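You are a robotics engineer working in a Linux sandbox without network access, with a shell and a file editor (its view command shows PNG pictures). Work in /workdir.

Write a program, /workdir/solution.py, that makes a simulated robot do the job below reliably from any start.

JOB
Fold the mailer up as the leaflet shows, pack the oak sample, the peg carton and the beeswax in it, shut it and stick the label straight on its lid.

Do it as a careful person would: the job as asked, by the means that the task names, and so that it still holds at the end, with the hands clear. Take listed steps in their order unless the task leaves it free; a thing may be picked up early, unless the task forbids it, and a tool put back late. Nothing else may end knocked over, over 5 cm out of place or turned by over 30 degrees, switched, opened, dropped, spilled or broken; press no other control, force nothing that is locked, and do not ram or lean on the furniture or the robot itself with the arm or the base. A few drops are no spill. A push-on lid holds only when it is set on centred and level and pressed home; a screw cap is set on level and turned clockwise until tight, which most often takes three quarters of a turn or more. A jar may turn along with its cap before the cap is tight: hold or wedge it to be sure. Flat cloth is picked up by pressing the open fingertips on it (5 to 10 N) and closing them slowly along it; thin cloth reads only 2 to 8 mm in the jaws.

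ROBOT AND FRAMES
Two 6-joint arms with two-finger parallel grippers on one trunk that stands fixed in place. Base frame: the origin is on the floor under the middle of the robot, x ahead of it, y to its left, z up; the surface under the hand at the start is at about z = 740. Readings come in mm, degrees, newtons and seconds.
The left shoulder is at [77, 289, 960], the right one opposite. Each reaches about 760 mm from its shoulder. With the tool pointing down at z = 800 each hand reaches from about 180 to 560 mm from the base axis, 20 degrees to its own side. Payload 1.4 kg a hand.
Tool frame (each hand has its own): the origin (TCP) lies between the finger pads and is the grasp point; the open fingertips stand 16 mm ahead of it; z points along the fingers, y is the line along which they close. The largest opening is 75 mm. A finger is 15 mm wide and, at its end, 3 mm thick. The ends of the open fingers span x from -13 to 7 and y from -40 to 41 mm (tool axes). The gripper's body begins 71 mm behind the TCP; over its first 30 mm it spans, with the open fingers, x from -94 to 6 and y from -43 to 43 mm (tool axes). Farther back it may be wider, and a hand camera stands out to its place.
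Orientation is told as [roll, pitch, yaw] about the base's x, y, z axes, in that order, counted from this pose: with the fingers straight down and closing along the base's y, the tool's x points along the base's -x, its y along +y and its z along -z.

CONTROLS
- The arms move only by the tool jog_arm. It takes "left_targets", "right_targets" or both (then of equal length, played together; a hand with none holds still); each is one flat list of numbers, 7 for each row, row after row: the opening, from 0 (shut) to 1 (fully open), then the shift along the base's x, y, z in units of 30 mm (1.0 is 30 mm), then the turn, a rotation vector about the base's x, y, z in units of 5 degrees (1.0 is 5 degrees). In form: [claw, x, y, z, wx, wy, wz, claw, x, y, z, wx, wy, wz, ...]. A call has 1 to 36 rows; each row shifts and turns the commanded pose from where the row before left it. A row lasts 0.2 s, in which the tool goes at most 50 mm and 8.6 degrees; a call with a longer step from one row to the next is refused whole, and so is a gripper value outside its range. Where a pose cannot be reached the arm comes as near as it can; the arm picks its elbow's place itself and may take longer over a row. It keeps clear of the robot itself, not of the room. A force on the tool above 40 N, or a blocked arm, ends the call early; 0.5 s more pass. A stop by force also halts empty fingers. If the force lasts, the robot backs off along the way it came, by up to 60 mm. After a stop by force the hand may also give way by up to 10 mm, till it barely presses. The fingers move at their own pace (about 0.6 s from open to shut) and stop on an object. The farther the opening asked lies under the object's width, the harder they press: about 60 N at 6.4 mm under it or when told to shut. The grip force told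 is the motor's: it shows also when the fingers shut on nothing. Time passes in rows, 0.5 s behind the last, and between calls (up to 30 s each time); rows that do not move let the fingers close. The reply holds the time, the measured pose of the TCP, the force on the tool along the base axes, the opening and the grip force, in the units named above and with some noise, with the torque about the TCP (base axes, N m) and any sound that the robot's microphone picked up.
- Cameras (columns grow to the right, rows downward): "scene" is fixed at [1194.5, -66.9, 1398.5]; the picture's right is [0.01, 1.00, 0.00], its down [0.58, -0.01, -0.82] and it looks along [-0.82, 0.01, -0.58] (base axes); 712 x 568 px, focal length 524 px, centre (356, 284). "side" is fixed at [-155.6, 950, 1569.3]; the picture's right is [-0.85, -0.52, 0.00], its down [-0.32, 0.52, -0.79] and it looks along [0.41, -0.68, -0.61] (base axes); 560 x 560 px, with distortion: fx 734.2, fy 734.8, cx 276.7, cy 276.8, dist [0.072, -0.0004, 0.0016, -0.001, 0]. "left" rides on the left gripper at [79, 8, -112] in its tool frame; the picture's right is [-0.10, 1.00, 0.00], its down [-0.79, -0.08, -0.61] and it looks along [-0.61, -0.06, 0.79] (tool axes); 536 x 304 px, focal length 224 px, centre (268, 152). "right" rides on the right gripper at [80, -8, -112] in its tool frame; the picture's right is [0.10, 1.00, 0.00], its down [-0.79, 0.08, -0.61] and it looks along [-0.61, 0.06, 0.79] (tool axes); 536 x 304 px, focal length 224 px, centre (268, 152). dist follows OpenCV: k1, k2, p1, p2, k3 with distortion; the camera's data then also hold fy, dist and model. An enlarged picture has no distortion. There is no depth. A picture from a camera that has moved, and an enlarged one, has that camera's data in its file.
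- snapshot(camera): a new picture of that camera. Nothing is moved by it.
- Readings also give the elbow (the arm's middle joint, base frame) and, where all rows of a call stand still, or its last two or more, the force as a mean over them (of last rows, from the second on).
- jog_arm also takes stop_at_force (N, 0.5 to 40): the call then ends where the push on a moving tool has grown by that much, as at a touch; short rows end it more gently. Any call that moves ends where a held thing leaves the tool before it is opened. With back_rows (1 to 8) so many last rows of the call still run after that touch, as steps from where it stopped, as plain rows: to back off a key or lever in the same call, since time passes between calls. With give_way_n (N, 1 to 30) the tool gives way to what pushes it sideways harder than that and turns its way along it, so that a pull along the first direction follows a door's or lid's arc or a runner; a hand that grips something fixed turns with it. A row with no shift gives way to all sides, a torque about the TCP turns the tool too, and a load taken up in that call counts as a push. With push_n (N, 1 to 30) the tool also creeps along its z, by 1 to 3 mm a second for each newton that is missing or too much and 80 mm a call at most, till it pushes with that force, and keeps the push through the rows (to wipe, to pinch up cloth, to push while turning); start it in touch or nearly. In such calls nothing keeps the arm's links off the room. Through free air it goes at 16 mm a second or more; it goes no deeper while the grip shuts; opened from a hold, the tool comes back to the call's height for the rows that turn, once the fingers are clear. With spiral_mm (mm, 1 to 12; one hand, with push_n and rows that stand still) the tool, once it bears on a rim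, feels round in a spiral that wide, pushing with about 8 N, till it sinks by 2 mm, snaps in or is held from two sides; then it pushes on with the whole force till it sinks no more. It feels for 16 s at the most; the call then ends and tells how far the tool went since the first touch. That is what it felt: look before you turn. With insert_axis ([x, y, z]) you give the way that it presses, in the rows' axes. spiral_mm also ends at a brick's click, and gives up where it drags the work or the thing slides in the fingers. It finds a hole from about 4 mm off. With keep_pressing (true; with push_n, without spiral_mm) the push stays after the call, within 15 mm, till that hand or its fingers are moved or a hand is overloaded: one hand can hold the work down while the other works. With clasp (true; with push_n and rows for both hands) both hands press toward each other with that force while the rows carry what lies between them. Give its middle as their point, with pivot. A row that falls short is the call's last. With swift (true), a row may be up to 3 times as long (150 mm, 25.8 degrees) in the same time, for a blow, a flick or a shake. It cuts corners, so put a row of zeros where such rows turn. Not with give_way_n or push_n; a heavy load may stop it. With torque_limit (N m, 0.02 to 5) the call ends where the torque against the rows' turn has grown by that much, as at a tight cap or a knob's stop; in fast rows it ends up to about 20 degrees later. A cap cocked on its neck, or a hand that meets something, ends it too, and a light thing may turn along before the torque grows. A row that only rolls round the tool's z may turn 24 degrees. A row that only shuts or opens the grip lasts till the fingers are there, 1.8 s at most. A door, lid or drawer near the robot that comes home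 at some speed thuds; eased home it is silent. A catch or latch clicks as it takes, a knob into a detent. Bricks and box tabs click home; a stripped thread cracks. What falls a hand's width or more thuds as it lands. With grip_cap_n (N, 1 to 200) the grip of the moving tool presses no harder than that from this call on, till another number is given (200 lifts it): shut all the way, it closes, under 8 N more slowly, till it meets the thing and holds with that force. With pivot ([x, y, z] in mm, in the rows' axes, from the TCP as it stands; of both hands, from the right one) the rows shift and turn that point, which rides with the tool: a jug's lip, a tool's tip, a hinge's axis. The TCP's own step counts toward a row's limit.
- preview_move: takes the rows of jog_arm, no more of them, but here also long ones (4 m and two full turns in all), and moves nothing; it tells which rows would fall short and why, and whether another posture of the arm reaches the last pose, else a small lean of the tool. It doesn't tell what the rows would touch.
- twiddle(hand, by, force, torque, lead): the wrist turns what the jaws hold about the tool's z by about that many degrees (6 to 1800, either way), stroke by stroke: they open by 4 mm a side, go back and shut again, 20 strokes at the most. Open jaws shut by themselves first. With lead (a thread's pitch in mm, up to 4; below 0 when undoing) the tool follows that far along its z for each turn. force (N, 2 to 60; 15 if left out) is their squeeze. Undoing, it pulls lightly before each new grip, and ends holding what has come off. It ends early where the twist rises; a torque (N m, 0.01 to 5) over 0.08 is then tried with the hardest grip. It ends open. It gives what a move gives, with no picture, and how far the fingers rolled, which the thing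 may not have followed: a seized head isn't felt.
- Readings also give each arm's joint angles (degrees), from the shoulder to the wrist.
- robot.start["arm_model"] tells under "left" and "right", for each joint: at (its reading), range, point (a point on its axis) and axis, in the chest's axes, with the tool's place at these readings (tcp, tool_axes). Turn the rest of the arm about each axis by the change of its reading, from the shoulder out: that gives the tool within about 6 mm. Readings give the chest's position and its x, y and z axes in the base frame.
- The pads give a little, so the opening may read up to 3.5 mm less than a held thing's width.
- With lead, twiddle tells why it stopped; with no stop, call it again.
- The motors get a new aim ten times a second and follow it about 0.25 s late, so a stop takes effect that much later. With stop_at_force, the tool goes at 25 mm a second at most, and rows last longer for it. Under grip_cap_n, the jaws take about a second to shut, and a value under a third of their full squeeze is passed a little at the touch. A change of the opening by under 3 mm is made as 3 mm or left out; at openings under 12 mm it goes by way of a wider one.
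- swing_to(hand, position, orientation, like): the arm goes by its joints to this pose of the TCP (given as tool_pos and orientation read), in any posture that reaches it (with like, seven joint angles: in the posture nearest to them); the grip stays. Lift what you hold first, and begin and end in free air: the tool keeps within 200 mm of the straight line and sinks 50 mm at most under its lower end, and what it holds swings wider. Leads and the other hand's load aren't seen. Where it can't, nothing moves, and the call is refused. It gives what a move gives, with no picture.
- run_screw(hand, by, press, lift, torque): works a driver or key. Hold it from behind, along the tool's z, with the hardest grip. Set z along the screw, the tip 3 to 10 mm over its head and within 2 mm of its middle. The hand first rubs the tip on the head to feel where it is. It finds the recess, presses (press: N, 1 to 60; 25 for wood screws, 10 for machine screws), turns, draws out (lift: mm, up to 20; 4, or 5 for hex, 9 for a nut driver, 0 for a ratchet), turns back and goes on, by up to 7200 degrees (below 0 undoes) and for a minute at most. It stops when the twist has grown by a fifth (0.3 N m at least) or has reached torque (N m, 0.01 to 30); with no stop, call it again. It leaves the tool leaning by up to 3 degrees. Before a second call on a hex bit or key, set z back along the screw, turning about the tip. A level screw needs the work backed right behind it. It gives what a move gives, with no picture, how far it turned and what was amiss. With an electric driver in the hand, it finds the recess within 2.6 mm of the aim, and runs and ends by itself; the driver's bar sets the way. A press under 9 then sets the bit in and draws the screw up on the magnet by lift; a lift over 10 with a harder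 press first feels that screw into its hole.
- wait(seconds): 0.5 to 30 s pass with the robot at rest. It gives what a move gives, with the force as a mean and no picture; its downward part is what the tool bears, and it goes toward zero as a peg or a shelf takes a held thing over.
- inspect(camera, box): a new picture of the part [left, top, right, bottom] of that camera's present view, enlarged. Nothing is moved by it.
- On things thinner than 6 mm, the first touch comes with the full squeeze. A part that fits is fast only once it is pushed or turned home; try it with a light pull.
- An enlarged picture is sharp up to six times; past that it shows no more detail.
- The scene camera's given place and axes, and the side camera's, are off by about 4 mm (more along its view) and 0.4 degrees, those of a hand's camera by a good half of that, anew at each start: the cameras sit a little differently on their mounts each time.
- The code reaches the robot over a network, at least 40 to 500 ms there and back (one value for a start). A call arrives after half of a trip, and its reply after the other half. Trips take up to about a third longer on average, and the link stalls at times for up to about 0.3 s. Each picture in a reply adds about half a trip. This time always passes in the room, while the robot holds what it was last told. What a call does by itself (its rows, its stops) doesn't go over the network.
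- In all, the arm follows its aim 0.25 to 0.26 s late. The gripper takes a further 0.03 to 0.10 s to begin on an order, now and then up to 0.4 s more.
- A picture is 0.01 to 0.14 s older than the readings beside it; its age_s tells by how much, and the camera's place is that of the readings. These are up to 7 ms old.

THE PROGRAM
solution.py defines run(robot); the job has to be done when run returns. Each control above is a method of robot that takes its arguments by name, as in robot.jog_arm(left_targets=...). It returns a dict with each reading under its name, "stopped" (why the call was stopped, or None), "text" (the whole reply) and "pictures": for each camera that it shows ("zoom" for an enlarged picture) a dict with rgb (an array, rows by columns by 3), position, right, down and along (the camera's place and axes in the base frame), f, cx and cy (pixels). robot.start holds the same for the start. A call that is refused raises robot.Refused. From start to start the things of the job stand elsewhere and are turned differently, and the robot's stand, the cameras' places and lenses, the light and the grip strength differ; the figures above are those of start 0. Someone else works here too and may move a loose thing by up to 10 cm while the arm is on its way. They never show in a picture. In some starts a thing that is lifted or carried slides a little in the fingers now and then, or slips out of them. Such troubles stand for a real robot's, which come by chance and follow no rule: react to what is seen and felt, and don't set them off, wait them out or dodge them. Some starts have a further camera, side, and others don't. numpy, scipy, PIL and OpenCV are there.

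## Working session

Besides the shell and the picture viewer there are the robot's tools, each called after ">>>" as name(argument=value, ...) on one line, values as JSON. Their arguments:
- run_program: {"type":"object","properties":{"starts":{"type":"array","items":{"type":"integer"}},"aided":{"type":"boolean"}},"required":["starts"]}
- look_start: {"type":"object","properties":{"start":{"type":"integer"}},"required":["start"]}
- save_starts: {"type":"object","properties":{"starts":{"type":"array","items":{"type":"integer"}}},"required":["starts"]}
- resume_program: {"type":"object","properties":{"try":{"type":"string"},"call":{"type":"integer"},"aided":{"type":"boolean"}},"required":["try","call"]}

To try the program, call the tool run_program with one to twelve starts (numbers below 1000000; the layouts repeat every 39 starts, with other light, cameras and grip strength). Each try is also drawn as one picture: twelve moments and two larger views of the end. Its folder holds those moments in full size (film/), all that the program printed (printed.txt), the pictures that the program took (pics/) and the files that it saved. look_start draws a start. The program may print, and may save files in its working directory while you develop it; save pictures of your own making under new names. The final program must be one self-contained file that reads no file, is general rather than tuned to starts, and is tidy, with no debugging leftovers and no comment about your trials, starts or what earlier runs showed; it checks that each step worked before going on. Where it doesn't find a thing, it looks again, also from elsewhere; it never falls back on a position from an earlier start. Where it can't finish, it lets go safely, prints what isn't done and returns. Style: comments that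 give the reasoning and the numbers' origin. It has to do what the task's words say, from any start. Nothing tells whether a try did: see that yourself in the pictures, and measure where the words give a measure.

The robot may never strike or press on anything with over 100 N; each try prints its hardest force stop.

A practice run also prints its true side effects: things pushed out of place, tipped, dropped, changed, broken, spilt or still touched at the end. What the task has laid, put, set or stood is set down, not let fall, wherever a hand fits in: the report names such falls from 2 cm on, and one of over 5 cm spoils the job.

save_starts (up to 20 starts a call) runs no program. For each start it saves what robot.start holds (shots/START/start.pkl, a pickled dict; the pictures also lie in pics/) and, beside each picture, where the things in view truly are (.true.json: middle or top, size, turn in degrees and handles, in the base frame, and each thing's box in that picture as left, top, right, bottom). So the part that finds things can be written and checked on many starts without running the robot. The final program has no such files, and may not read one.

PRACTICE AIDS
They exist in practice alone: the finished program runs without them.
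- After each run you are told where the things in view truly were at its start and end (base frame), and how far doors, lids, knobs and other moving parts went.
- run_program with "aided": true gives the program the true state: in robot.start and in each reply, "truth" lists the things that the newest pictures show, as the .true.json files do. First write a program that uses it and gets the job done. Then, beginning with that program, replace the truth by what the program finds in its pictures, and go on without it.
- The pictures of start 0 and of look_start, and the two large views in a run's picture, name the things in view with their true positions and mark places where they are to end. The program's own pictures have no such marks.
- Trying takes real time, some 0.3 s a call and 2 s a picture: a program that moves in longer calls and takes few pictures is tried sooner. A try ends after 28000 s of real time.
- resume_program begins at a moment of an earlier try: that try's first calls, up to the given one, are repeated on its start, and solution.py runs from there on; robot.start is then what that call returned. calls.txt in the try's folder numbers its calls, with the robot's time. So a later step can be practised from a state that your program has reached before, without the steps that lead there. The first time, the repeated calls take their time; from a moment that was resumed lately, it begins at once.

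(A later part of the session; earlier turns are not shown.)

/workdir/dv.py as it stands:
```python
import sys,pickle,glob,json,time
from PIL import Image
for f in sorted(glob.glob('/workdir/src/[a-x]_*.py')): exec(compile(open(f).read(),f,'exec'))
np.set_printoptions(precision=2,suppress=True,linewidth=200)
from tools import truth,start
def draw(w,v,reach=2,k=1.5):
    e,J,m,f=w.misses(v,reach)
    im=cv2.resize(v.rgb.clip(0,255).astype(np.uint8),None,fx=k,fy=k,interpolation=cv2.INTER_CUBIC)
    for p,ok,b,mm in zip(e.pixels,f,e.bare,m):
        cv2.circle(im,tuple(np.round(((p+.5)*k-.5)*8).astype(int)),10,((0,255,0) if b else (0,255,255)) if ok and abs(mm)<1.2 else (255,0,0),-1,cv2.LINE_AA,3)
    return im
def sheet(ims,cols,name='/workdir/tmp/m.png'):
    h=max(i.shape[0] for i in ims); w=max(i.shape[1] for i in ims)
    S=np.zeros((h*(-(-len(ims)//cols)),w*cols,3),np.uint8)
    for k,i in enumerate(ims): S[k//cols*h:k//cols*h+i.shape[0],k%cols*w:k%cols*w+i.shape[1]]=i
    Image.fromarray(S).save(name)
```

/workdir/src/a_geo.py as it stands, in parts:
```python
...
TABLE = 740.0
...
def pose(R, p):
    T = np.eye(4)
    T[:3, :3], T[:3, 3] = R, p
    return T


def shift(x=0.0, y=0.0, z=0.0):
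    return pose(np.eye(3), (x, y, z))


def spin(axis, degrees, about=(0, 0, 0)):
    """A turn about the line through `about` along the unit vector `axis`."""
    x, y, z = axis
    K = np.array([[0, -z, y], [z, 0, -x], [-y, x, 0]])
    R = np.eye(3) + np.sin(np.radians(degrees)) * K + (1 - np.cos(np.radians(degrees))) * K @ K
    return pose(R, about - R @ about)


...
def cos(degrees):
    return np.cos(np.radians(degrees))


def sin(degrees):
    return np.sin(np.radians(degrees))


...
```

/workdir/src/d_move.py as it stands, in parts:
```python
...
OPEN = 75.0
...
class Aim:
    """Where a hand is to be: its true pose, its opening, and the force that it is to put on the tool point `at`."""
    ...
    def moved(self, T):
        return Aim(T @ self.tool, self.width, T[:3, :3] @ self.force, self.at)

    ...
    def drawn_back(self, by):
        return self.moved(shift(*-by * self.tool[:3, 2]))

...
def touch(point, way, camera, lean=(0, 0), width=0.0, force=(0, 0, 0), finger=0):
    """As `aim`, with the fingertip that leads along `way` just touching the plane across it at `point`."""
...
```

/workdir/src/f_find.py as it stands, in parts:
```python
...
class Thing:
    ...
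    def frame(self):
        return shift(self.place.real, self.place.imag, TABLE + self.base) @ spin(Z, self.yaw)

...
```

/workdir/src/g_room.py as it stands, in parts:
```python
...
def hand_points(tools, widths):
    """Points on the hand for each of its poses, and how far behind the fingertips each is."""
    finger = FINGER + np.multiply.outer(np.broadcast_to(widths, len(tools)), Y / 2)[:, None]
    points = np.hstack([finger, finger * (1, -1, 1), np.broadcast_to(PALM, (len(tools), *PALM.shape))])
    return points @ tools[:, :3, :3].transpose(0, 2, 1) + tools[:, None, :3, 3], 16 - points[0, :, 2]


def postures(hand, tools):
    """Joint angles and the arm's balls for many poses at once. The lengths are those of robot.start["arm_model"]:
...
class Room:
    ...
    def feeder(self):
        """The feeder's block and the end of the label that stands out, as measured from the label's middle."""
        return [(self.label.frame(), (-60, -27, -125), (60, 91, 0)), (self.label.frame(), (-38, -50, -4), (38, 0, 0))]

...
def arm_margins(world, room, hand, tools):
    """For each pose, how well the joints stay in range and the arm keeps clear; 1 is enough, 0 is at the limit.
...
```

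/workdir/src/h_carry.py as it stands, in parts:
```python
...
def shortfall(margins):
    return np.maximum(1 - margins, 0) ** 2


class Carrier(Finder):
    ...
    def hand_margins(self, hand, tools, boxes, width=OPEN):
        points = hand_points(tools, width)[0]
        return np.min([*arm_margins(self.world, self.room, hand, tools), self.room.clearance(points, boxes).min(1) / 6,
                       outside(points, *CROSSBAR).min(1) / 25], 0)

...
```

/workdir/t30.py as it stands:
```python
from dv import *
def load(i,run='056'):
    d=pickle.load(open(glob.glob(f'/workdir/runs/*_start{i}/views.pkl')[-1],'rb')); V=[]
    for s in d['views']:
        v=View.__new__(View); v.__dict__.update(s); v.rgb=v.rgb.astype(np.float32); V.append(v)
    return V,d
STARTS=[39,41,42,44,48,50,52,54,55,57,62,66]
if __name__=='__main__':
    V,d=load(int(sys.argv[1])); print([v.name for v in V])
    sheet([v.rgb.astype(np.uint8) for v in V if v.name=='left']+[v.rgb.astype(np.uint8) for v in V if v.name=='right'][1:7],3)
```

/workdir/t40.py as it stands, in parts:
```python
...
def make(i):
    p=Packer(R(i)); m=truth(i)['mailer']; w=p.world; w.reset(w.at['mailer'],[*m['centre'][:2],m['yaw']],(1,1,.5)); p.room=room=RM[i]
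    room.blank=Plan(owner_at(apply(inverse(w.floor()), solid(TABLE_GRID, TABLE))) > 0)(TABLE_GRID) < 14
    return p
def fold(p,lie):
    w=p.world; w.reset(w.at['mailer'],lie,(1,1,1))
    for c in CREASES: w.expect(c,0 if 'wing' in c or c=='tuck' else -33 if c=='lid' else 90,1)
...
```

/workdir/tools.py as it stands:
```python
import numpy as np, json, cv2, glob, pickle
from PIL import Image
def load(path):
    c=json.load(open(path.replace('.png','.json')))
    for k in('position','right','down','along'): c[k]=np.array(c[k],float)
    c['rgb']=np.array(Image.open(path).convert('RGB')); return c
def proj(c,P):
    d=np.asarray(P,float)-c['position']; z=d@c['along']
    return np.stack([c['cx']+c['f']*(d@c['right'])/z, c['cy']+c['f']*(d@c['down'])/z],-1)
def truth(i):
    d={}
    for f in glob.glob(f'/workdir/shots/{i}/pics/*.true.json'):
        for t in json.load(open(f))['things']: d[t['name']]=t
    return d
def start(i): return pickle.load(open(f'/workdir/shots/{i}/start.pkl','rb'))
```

View /workdir/tmp/m.png

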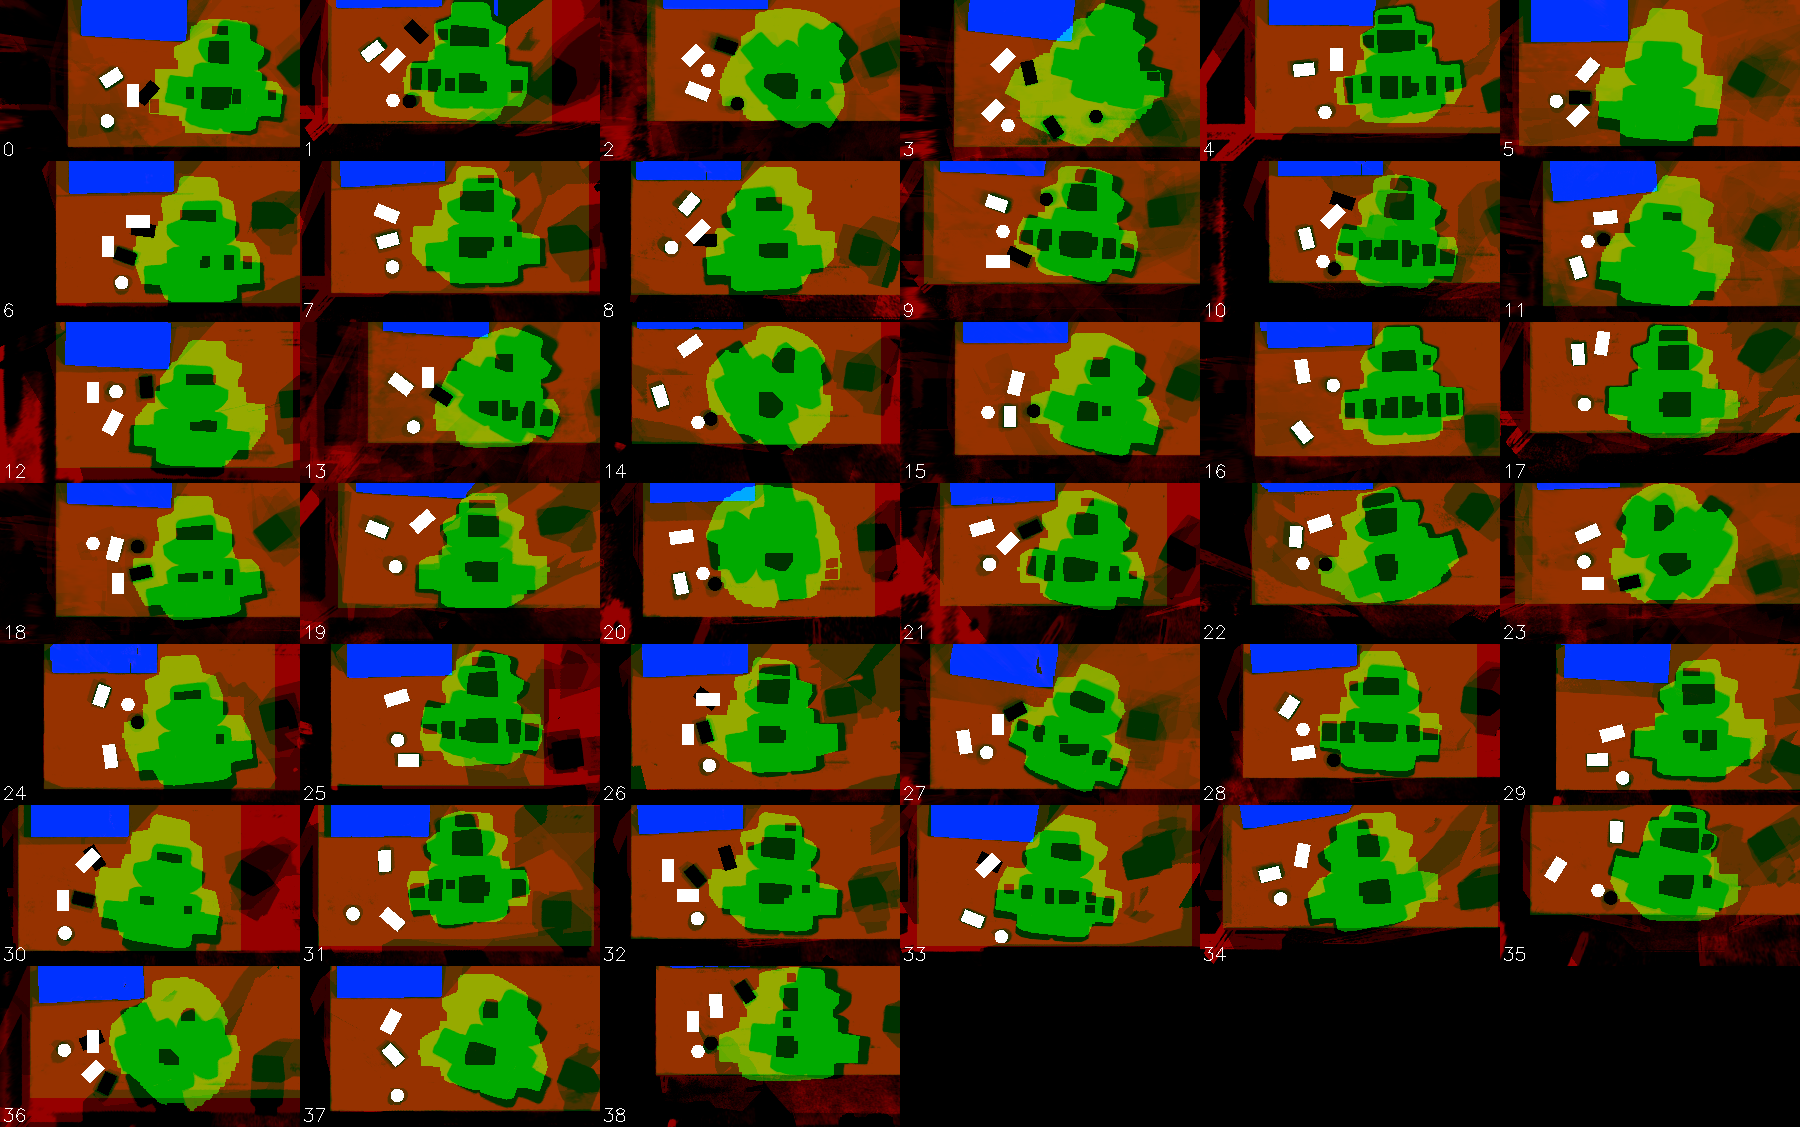

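```bash
cd /workdir; cat > t41.py <<'E'
from t40 import *
for i in (29,33,37,30):
    p=make(i); g=p.room.goods[2]; fold(p,(400,4,-91)); print(i,g.place)
    for lean in (0,10,18):
        for back in (0,50,100):
            T=np.array([g.frame()@spin(Z,t)@touch((0,0,4),-Z,0,(lean,0),OPEN).drawn_back(back).tool for t in range(0,360,30)])
            q,_=postures('left',T); m=p.hand_margins('left',T,p.room.feeder()); k=m.argmax()
            print(lean,back,m.round(1),q[k].round(),arm_margins(p.world,p.room,'left',T)[:,k])
print(p.world.chains['left'].limits.T)
E
OMP_NUM_THREADS=1 python3 t41.py | sed -n '1,20p;41,42p'
```

```text
29 (206+231j)
0 0 [-0.3 -0.3 -0.4 -0.9 -5.6 -4.8 -0.9 -0.9 -0.7 -0.3 -0.3 -0.3] [ 16.  11. 154.  16.  90.  38.] [ 2.69 19.83  1.26]
0 50 [ 1.   0.1 -0.1 -0.8 -5.6 -4.8 -0.8 -0.7 -0.3 -0.1  0.5  1.6] [ 22.   0. 147.  33.  90.  14.] [ 3.47 21.51  3.19]
0 100 [ 1.3  0.7  0.4 -0.8 -5.6 -4.8 -0.1  0.3  0.4  0.5  0.9  1.7] [ 22.  -8. 141.  48.  90.  14.] [ 4.28 22.95  5.09]
10 0 [-1.  -1.  -0.5 -2.1 -6.1 -5.5 -1.5 -1.2 -0.6 -0.5 -1.  -1. ] [ 22.   3. 160.  19. 100. 104.] [ 1.78 22.47  1.33]
10 50 [ 0.3 -0.2 -0.2 -2.4 -6.2 -5.6 -1.8 -0.2 -0.1 -0.3 -0.2  0.7] [ 25. -13. 157.  27.  93.  17.] [ 2.21 24.39  2.73]
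10 100 [ 0.5  0.2  0.3 -2.7 -6.2 -5.7 -2.1  0.9  0.5  0.2  0.2  0.8] [  23.  -18.  147.   54.   80. -105.] [ 1.61 25.35  4.4 ]
18 0 [-1.3 -1.1 -0.5 -3.  -6.4 -5.9 -2.5 -0.8 -0.5 -0.7 -1.3 -1.3] [ 30.   6. 157.  24. 107. 113.] [ 0.59 22.75  1.3 ]
18 50 [-0.3 -0.6 -0.4 -3.4 -6.5 -6.  -2.9  0.1  0.  -0.5 -0.5  0. ] [  15.   -6.  152.   41.   73. -114.] [ 0.52 22.71  2.96]
18 100 [-0.  -0.2 -0.6 -3.7 -6.6 -6.1 -3.3 -0.1  0.6 -0.1 -0.2  0.1] [  9. -21. 149.  52.  72. -89.] [ 3.2  24.96  4.42]
33 (215+317j)
0 0 [-0.3 -0.3 -0.  -0.1 -0.9 -1.9 -6.8 -3.6 -0.9 -0.  -0.1 -0.3] [ 10.   4. 162.  14.  90. -79.] [ 1.68 21.98  0.97]
0 50 [ 1.7  1.   0.3  0.1 -0.5 -1.9 -6.8 -3.6 -0.4  0.1  0.3  1.1] [ -5.  -1. 148.  33.  90.  -4.] [ 3.36 20.93  3.26]
0 100 [ 2.3  1.4  0.9  0.8  0.7 -1.9 -6.8 -3.6  0.7  0.8  0.9  1.5] [ -5.  -9. 142.  48.  90.  -4.] [ 4.18 22.37  5.17]
10 0 [-1.  -1.  -0.4 -0.1 -0.7 -3.1 -7.1 -4.5 -0.7 -0.  -0.5 -1. ] [ -2.   2. 162.  17.  80. -91.] [ 1.67 21.99  1.23]
10 50 [ 1.   0.3 -0.1  0.2  0.  -3.3 -7.1 -4.7 -0.9  0.1 -0.1  0.4] [ -6. -15. 158.  27.  89.  -5.] [ 2.07 24.05  2.71]
10 100 [ 1.4  0.7  0.5  0.8  0.1 -3.6 -7.1 -4.8 -1.2  0.8  0.5  0.7] [ -6. -26. 152.  45.  89.  -5.] [ 2.9  25.97  4.54]
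18 0 [-1.3 -1.3 -0.6 -0.  -0.4 -3.9 -7.2 -5.1 -1.6 -0.  -0.6 -1.3] [ -12.    3.  160.   20.   72. -101.] [ 1.86 22.23  1.41]
18 50 [ 0.3 -0.2 -0.4  0.  -0.9 -4.2 -7.2 -5.3 -2.1  0.  -0.4 -0.1] [ -8. -29. 166.  24.  88.  -6.] [ 1.08 26.45  2.31]
18 100 [ 0.7  0.1  0.1  0.7 -1.4 -4.5 -7.3 -5.5 -2.5  0.7  0.1  0.1] [ 11. -19. 148.  55. 108. 102.] [ 1.98 24.82  4.5 ]
[[-148.  -88.    2.  -88.    2. -118.]
 [ 173.  118.  175.   88.  178.  118.]]
```

```bash
cd /workdir; ls runs | tail -30 | tr '\n' ' '; ls runs/055*/pics | tail -12; tail -12 runs/055*/log.txt | cut -c1-330; python3 - <<'E'
from tools import *
T=truth(0)
for k,v in T.items():
    if not k.startswith('mailer '): print({a:b for a,b in v.items() if a!='box'})
E
ls *.png tmp/*.png | tr '\n' ' '
```

```text
039_start34 040_start34 041_start34 041_start37 042_start34 043_start34 044_start37 045_start37 046_start37 047_start37 048_start37 049_start37 050_start37 051_start37 052_start37 053_start37 054_start37 055_start37 056_start39 056_start41 056_start42 056_start44 056_start48 056_start50 056_start52 056_start54 056_start55 056_start57 056_start62 056_start66 619_zoom.json
619_zoom.png
621_zoom.json
621_zoom.png
625_zoom.json
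625_zoom.png
626_zoom.json
626_zoom.png
627_left.json
627_left.png
628_zoom.json
628_zoom.png
     {'centre': [388.0, -14.0, 815.0], 'size': [76.0, 100.0, 0.0], 'yaw': -89.0, 'tilt': 5, 'foot_top_z': [810.0, 820.0]} True
553 t=819 away 24: r [ 16 -51  82] err[0 3 4] w14.1 g0 F[-5  3 -1] M=388,9,741,-89,0 lwt=86 fw=89 tf=88 llw=94 low=90 liw=93 li=91 rfe=90 rwt=93 rlw=93 riw=86
     {'centre': [387.0, -14.0, 810.0], 'size': [76.0, 100.0, 0.0], 'yaw': -89.0, 'tilt': 3, 'foot_top_z': [808.0, 812.0]} True
555 t=820 away 36: r [ 15 -59  84] err[-1  7  7] w14.2 g0 F[-4  3 -2] M=388,9,741,-89,0 lwt=86 fw=89 tf=88 llw=94 low=90 liw=93 li=91 rfe=90 rwt=93 rlw=93 bw=91
     {'centre': [387.0, -14.0, 810.0], 'size': [76.0, 100.0, 0.0], 'yaw': -89.0, 'tilt': 3, 'foot_top_z': [808.0, 812.0]} True
557 t=822 away 50: r [ 18 -79  77] err[2 1 0] w14.2 g0 F[-2  1 -2] M=388,9,741,-89,0 lwt=86 llw=94 fw=89 tf=88 low=90 liw=93 li=91 rfe=90 bw=91 rwt=93 rlw=93
     {'centre': [387.0, -14.0, 810.0], 'size': [76.0, 100.0, 0.0], 'yaw': -89.0, 'tilt': 3, 'foot_top_z': [808.0, 812.0]} True
559 t=824 away 62: r [ 16 -93  76] err[ 0 -1 -2] w14.2 g0 F[-6  2 -4] M=388,9,741,-89,0 lwt=86 llw=94 low=90 liw=93 fw=89 tf=88 li=91 bw=91 rfe=90 rwt=93 rlw=93
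     {'centre': [387.0, -14.0, 810.0], 'size': [76.0, 100.0, 0.0], 'yaw': -89.0, 'tilt': 3, 'foot_top_z': [808.0, 812.0]} True
566 t=830 free: r [201  -9 102] err[1 1 2] w75.0 g0 F[ 0 -4 -1] M=388,9,741,-89,0 lwt=86 rwt=93 low=90 row=90 liw=93 llw=94 riw=86 rfe=90 rlw=93 li=91
     {'centre': [387.0, -14.0, 810.0], 'size': [76.0, 100.0, 0.0], 'yaw': -89.0, 'tilt': 3, 'foot_top_z': [808.0, 812.0]} True
== off done at call 567 t=832
{'name': 'mailer', 'centre': [351.0, -181.0, 741.0], 'size': [186.0, 118.0, 3.0], 'yaw': -100.0, 'tilt': 0, 'foot_top_z': [740.0, 743.0]}
{'name': 'oak sample', 'centre': [370.0, 132.0, 748.0], 'size': [95.0, 52.0, 16.0], 'yaw': -42.0, 'tilt': 0, 'foot_top_z': [740.0, 756.0]}
{'name': 'peg carton', 'centre': [431.0, 276.0, 748.0], 'size': [85.0, 50.0, 16.0], 'yaw': -57.0, 'tilt': 0, 'foot_top_z': [740.0, 756.0]}
{'name': 'beeswax', 'centre': [258.0, 293.0, 748.0], 'size': [54.0, 54.0, 17.0], 'yaw': -12.0, 'tilt': 0, 'foot_top_z': [740.0, 757.0]}
{'name': 'label', 'centre': [443.0, -487.0, 815.0], 'size': [76.0, 100.0, 0.0], 'yaw': -50.0, 'tilt': 0, 'foot_top_z': [814.0, 816.0]}
tmp/a.png tmp/b.png tmp/layouts.png tmp/m.png tmp/m2.png tmp/sc0.png tmp/sc12.png tmp/sc18.png tmp/sc24.png tmp/sc30.png tmp/sc36.png tmp/sc6.png ls: cannot access '*.png': No such file or directory
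```

```bash
cd /workdir; python3 - <<'E'
from dv import *
from t30 import load
ims=[np.array(Image.open(f'runs/055_start37/pics/{n}_zoom.png').convert('RGB')) for n in (625,626,628)]
ims=[cv2.resize(i,(500,int(500*i.shape[0]/i.shape[1]))) for i in ims]
V,d=load(39)
ims+= [cv2.resize(v.rgb.astype(np.uint8),(500,283)) for v in V if v.name=='left'][2:5]
sheet(ims,3)
E
grep -l -i leaflet runs/*/printed.txt runs/*/log.txt 2>/dev/null | head; ls runs | head -8; ls runs/00[1-3]*/pics | head -40 | tr '\n' ' '
```

```text
003_start4
004_start32
005_start32
006_start32
007_start32
008_start32
009_start32
009_start7
000_left.json 000_left.png 000_right.json 000_right.png 000_scene.json 000_scene.png 000_side.json 000_side.png 001_zoom.json 001_zoom.png 002_zoom.json 002_zoom.png 003_zoom.json 003_zoom.png 004_zoom.json 004_zoom.png 005_zoom.json 005_zoom.png 006_zoom.json 006_zoom.png 007_zoom.json 007_zoom.png 008_zoom.json 008_zoom.png 009_zoom.json 009_zoom.png 010_zoom.json 010_zoom.png 011_zoom.json 011_zoom.png 012_zoom.json 012_zoom.png 013_zoom.json 013_zoom.png 014_zoom.json 014_zoom.png 
```

View /workdir/tmp/m.png

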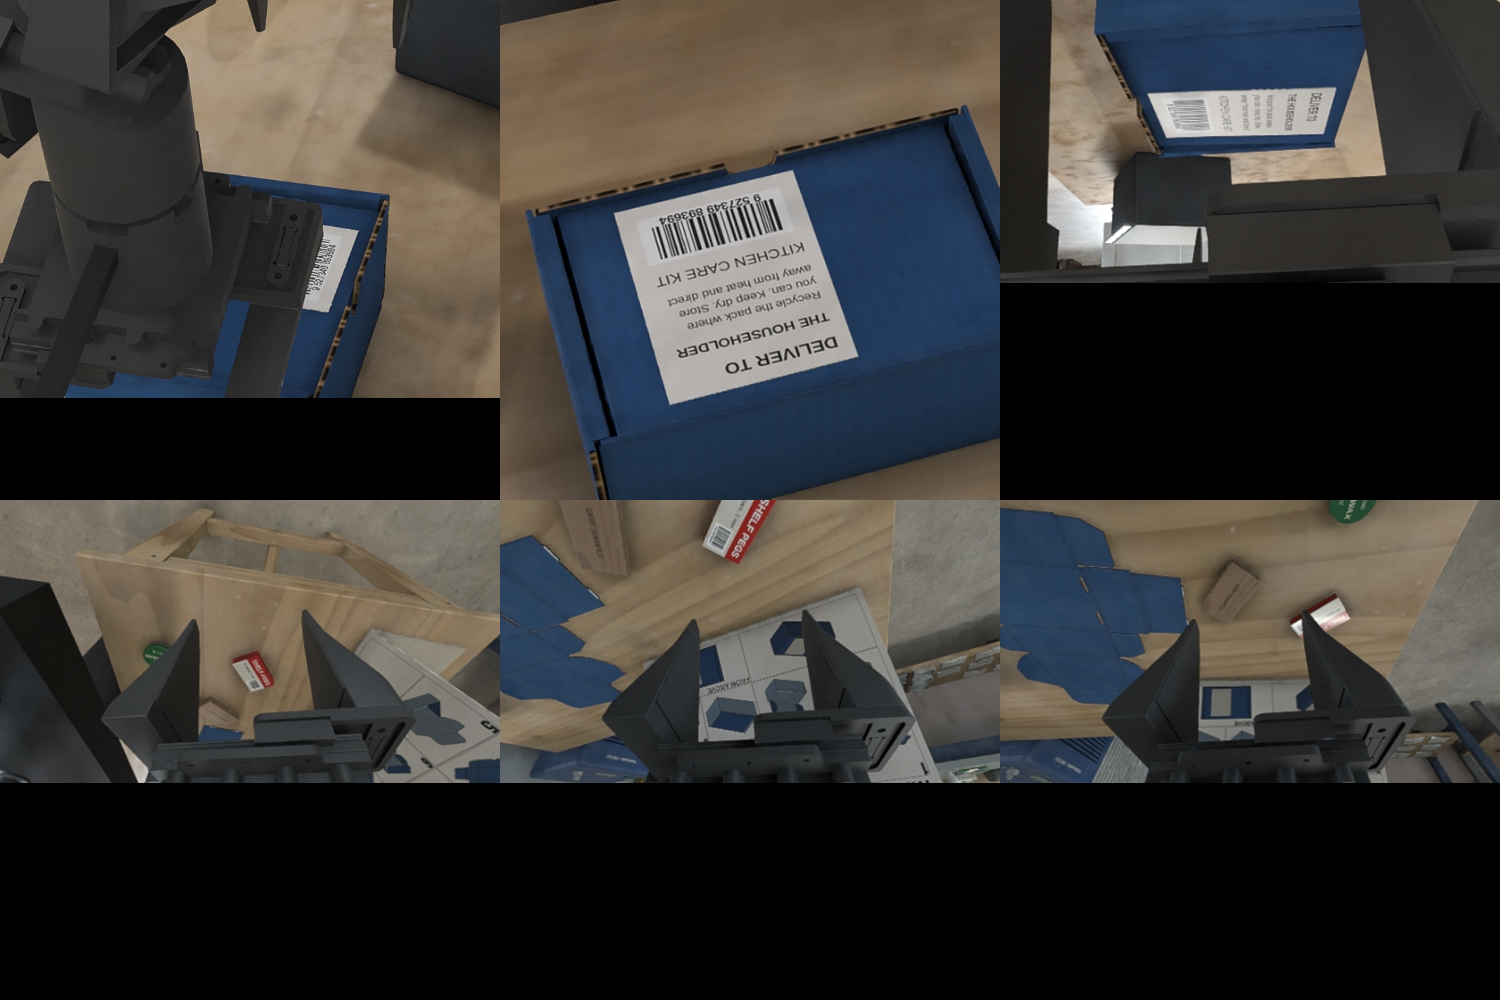

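```bash
cd /workdir; cat > t42.py <<'E'
from t40 import *
import itertools
def jaws(phi, al, side, s, w=0):
    p = np.array([-22 * sin(phi), -37, 0]); f = np.array([sin(phi), cos(phi), 0]); c = Z * side
    return Aim(spin(-X, al, p + s * Y) @ pose(np.c_[np.cross(c, f), c, f], p) @ shift(0, 0, -12), w)
def under(phi,al,side,th,w,off=0):
    e = lambda a: np.array([0, -29 * cos(a), 29 * sin(a)])
    return jaws(phi, al, side, 16, w).moved(shift(*e(th) - e(al) + (w / 2 - off) * np.array([0, sin(al), cos(al)])))
PHI=range(-90,91,15); AL=(20,30,40,50,60,70,80)
G=np.array(list(itertools.product(PHI,AL,(1,-1))))
TP=[(np.array([under(*g,0,56,7).tool for g in G]),56),(np.array([under(*g,0,56,7).drawn_back(35).tool for g in G]),56),(np.array([jaws(*g,16).tool for g in G]),0),(np.array([jaws(*g,90).tool for g in G]),0)]
TL=[np.array([jaws(*g,s).tool for g in G]) for s in (87,14)]+[np.array([jaws(*g,14).moved(shift(0,-32)).tool for g in G])]
def marg(p,h,T,boxes,w):
    P=hand_points(T,w)[0]
    return np.minimum(p.hand_margins(h,T,boxes,w),(P[...,2].min(1)-TABLE)/12)
def job(i):
    p=make(i); L=p.room.label.frame()@shift(); L[2,3]=815
    out=f'{i:2d} {p.room.label.place:.0f} {p.room.label.yaw:.0f}'
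    for h in ('right','left'):
        pick=np.min([marg(p,h,L@T,p.room.feeder()[:1],w) for T,w in TP],0).reshape(len(PHI),len(AL),2)
        res=[]
        for yaw in (-90,-60,-120,-30,-150) if h=='right' else (-90,):
            B=shift(400,4,TABLE)@spin(Z,yaw); bx=[(B,(-95,-61,0),(95,61,69))]+p.room.feeder()[:1]
            for flip in (0,180):
                lay=np.min([marg(p,h,B@shift(20.5,0,72)@spin(Z,flip)@T,bx,14) for T in TL],0).reshape(pick.shape)
                A=np.array(AL)[None,:,None]
                cp=shortfall(pick)+np.abs(A-55)*.003; cl=shortfall(lay)+np.abs(A-45)*.006
                c=cp.min(1)+cl.min(1)+np.abs(np.array(PHI))[:,None]*.002+flip*.001; a,b=np.unravel_index(c.argmin(),c.shape)
                res.append((c.min(),f'{h[0]}{yaw} f{flip} phi{PHI[a]} s{1-2*b} a{AL[cp[a,:,b].argmin()]}/{AL[cl[a,:,b].argmin()]} c={c.min():.2f}'))
        b=min(res[:2]); 
        if h=='right' or bad: out+=' | '+b[1]
        if h=='right': bad=b[0]>.5
        if h=='right' and bad: out+=' | '+min(res)[1]
    return out
if __name__=='__main__':
    with Pool(2) as P: print('\n'.join(P.map(job,range(39))))
E
OMP_NUM_THREADS=1 python3 t42.py
```

```text
 0 443-487j -50 | r-90 f180 phi30 s1 a60/70 c=0.41
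 1 360-294j -118 | r-90 f0 phi0 s-1 a50/60 c=0.10
 2 471-411j -67 | r-90 f180 phi30 s1 a60/70 c=0.41
 3 242-312j -65 | r-90 f0 phi-45 s1 a60/60 c=0.73 | r-60 f0 phi-45 s1 a60/80 c=0.41 | l-90 f0 phi45 s1 a50/70 c=5.42
 4 318-481j -75 | r-90 f180 phi30 s1 a60/70 c=0.43
 5 397-247j -119 | r-90 f0 phi0 s-1 a50/60 c=0.10
 6 486-346j -91 | r-90 f0 phi0 s-1 a50/60 c=0.10
 7 393-336j -83 | r-90 f0 phi0 s-1 a50/60 c=0.10
 8 351-332j -105 | r-90 f0 phi0 s-1 a60/60 c=0.10
 9 500-325j -85 | r-90 f0 phi0 s-1 a50/60 c=0.10
10 481-500j -68 | r-90 f180 phi30 s1 a60/70 c=0.41
11 419-313j -119 | r-90 f0 phi0 s-1 a50/60 c=0.10
12 379-460j -84 | r-90 f0 phi15 s-1 a50/70 c=0.35
13 386-508j -81 | r-90 f180 phi30 s1 a60/70 c=0.41
14 488-312j -98 | r-90 f0 phi0 s-1 a50/60 c=0.10
15 460-405j -112 | r-90 f0 phi0 s-1 a50/60 c=0.10
16 284-401j -88 | r-90 f180 phi15 s1 a60/80 c=0.67 | r-30 f0 phi0 s1 a60/60 c=0.22 | l-90 f0 phi75 s1 a60/70 c=0.65
17 576-281j -121 | r-90 f0 phi0 s-1 a50/60 c=0.10
18 515-392j -53 | r-90 f180 phi30 s1 a60/70 c=0.41
19 553-295j -82 | r-90 f0 phi0 s-1 a50/60 c=0.10
20 487-371j -86 | r-90 f0 phi0 s-1 a50/60 c=0.10
21 429-370j -117 | r-90 f0 phi0 s-1 a50/60 c=0.10
22 598-356j -127 | r-90 f0 phi0 s-1 a50/60 c=0.10
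23 328-346j -69 | r-90 f180 phi15 s1 a60/80 c=0.43
24 421-391j -76 | r-90 f0 phi15 s-1 a50/70 c=0.19
25 263-355j -83 | r-90 f0 phi-45 s1 a60/60 c=0.73 | r-60 f0 phi-45 s1 a60/80 c=0.41 | l-90 f0 phi45 s1 a60/70 c=2.18
26 474-247j -81 | r-90 f0 phi0 s-1 a50/60 c=0.10
27 378-246j -99 | r-90 f0 phi0 s-1 a50/60 c=0.10
28 475-380j -98 | r-90 f0 phi0 s-1 a50/60 c=0.10
29 257-419j -114 | r-90 f0 phi15 s-1 a60/70 c=0.50 | r-30 f0 phi30 s-1 a60/70 c=0.29 | l-90 f0 phi75 s1 a50/70 c=0.41
30 418-251j -119 | r-90 f0 phi0 s-1 a50/60 c=0.10
31 270-305j -92 | r-90 f0 phi0 s-1 a60/60 c=0.82 | r-120 f0 phi0 s-1 a60/60 c=0.82 | l-90 f0 phi75 s1 a60/70 c=0.85
32 359-343j -80 | r-90 f0 phi0 s-1 a60/60 c=0.10
33 466-242j -79 | r-90 f0 phi0 s-1 a50/60 c=0.10
34 344-378j -82 | r-90 f0 phi15 s-1 a60/70 c=0.26
35 555-363j -58 | r-90 f0 phi15 s-1 a20/70 c=0.33
36 294-345j -94 | r-90 f0 phi15 s-1 a60/70 c=0.20
37 269-366j -113 | r-90 f0 phi15 s-1 a60/70 c=0.26
38 490-469j -96 | r-90 f0 phi0 s-1 a50/60 c=0.10
```

```bash
cd /workdir; sed -i 's/(95,61,69)/(95,61,60)/' t42.py; OMP_NUM_THREADS=1 python3 t42.py | awk '{ if ($0 !~ /c=0.0[0-9]$/) print }'
```

```text
 0 443-487j -50 | r-90 f180 phi60 s1 a60/50 c=0.37
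 2 471-411j -67 | r-90 f0 phi30 s-1 a50/40 c=0.21
 3 242-312j -65 | r-90 f0 phi-45 s1 a60/60 c=0.73 | r-30 f0 phi-45 s1 a60/40 c=0.21 | l-90 f0 phi45 s1 a50/50 c=5.27
 4 318-481j -75 | r-90 f0 phi-30 s1 a60/40 c=0.42
10 481-500j -68 | r-90 f180 phi60 s1 a60/50 c=0.37
12 379-460j -84 | r-90 f0 phi30 s-1 a60/40 c=0.11
13 386-508j -81 | r-90 f180 phi60 s1 a60/50 c=0.37
16 284-401j -88 | r-90 f0 phi-45 s1 a60/40 c=0.21
18 515-392j -53 | r-90 f180 phi60 s1 a60/50 c=0.37
23 328-346j -69 | r-90 f0 phi-45 s1 a60/40 c=0.21
25 263-355j -83 | r-90 f0 phi-45 s1 a60/40 c=0.21
29 257-419j -114 | r-90 f0 phi30 s-1 a60/40 c=0.15
31 270-305j -92 | r-90 f0 phi0 s-1 a60/50 c=0.76 | r-120 f0 phi0 s-1 a60/40 c=0.76 | l-90 f0 phi75 s1 a60/60 c=0.77
34 344-378j -82 | r-90 f0 phi15 s-1 a60/40 c=0.14
35 555-363j -58 | r-90 f0 phi15 s-1 a20/40 c=0.21
37 269-366j -113 | r-90 f0 phi30 s-1 a60/40 c=0.11
```

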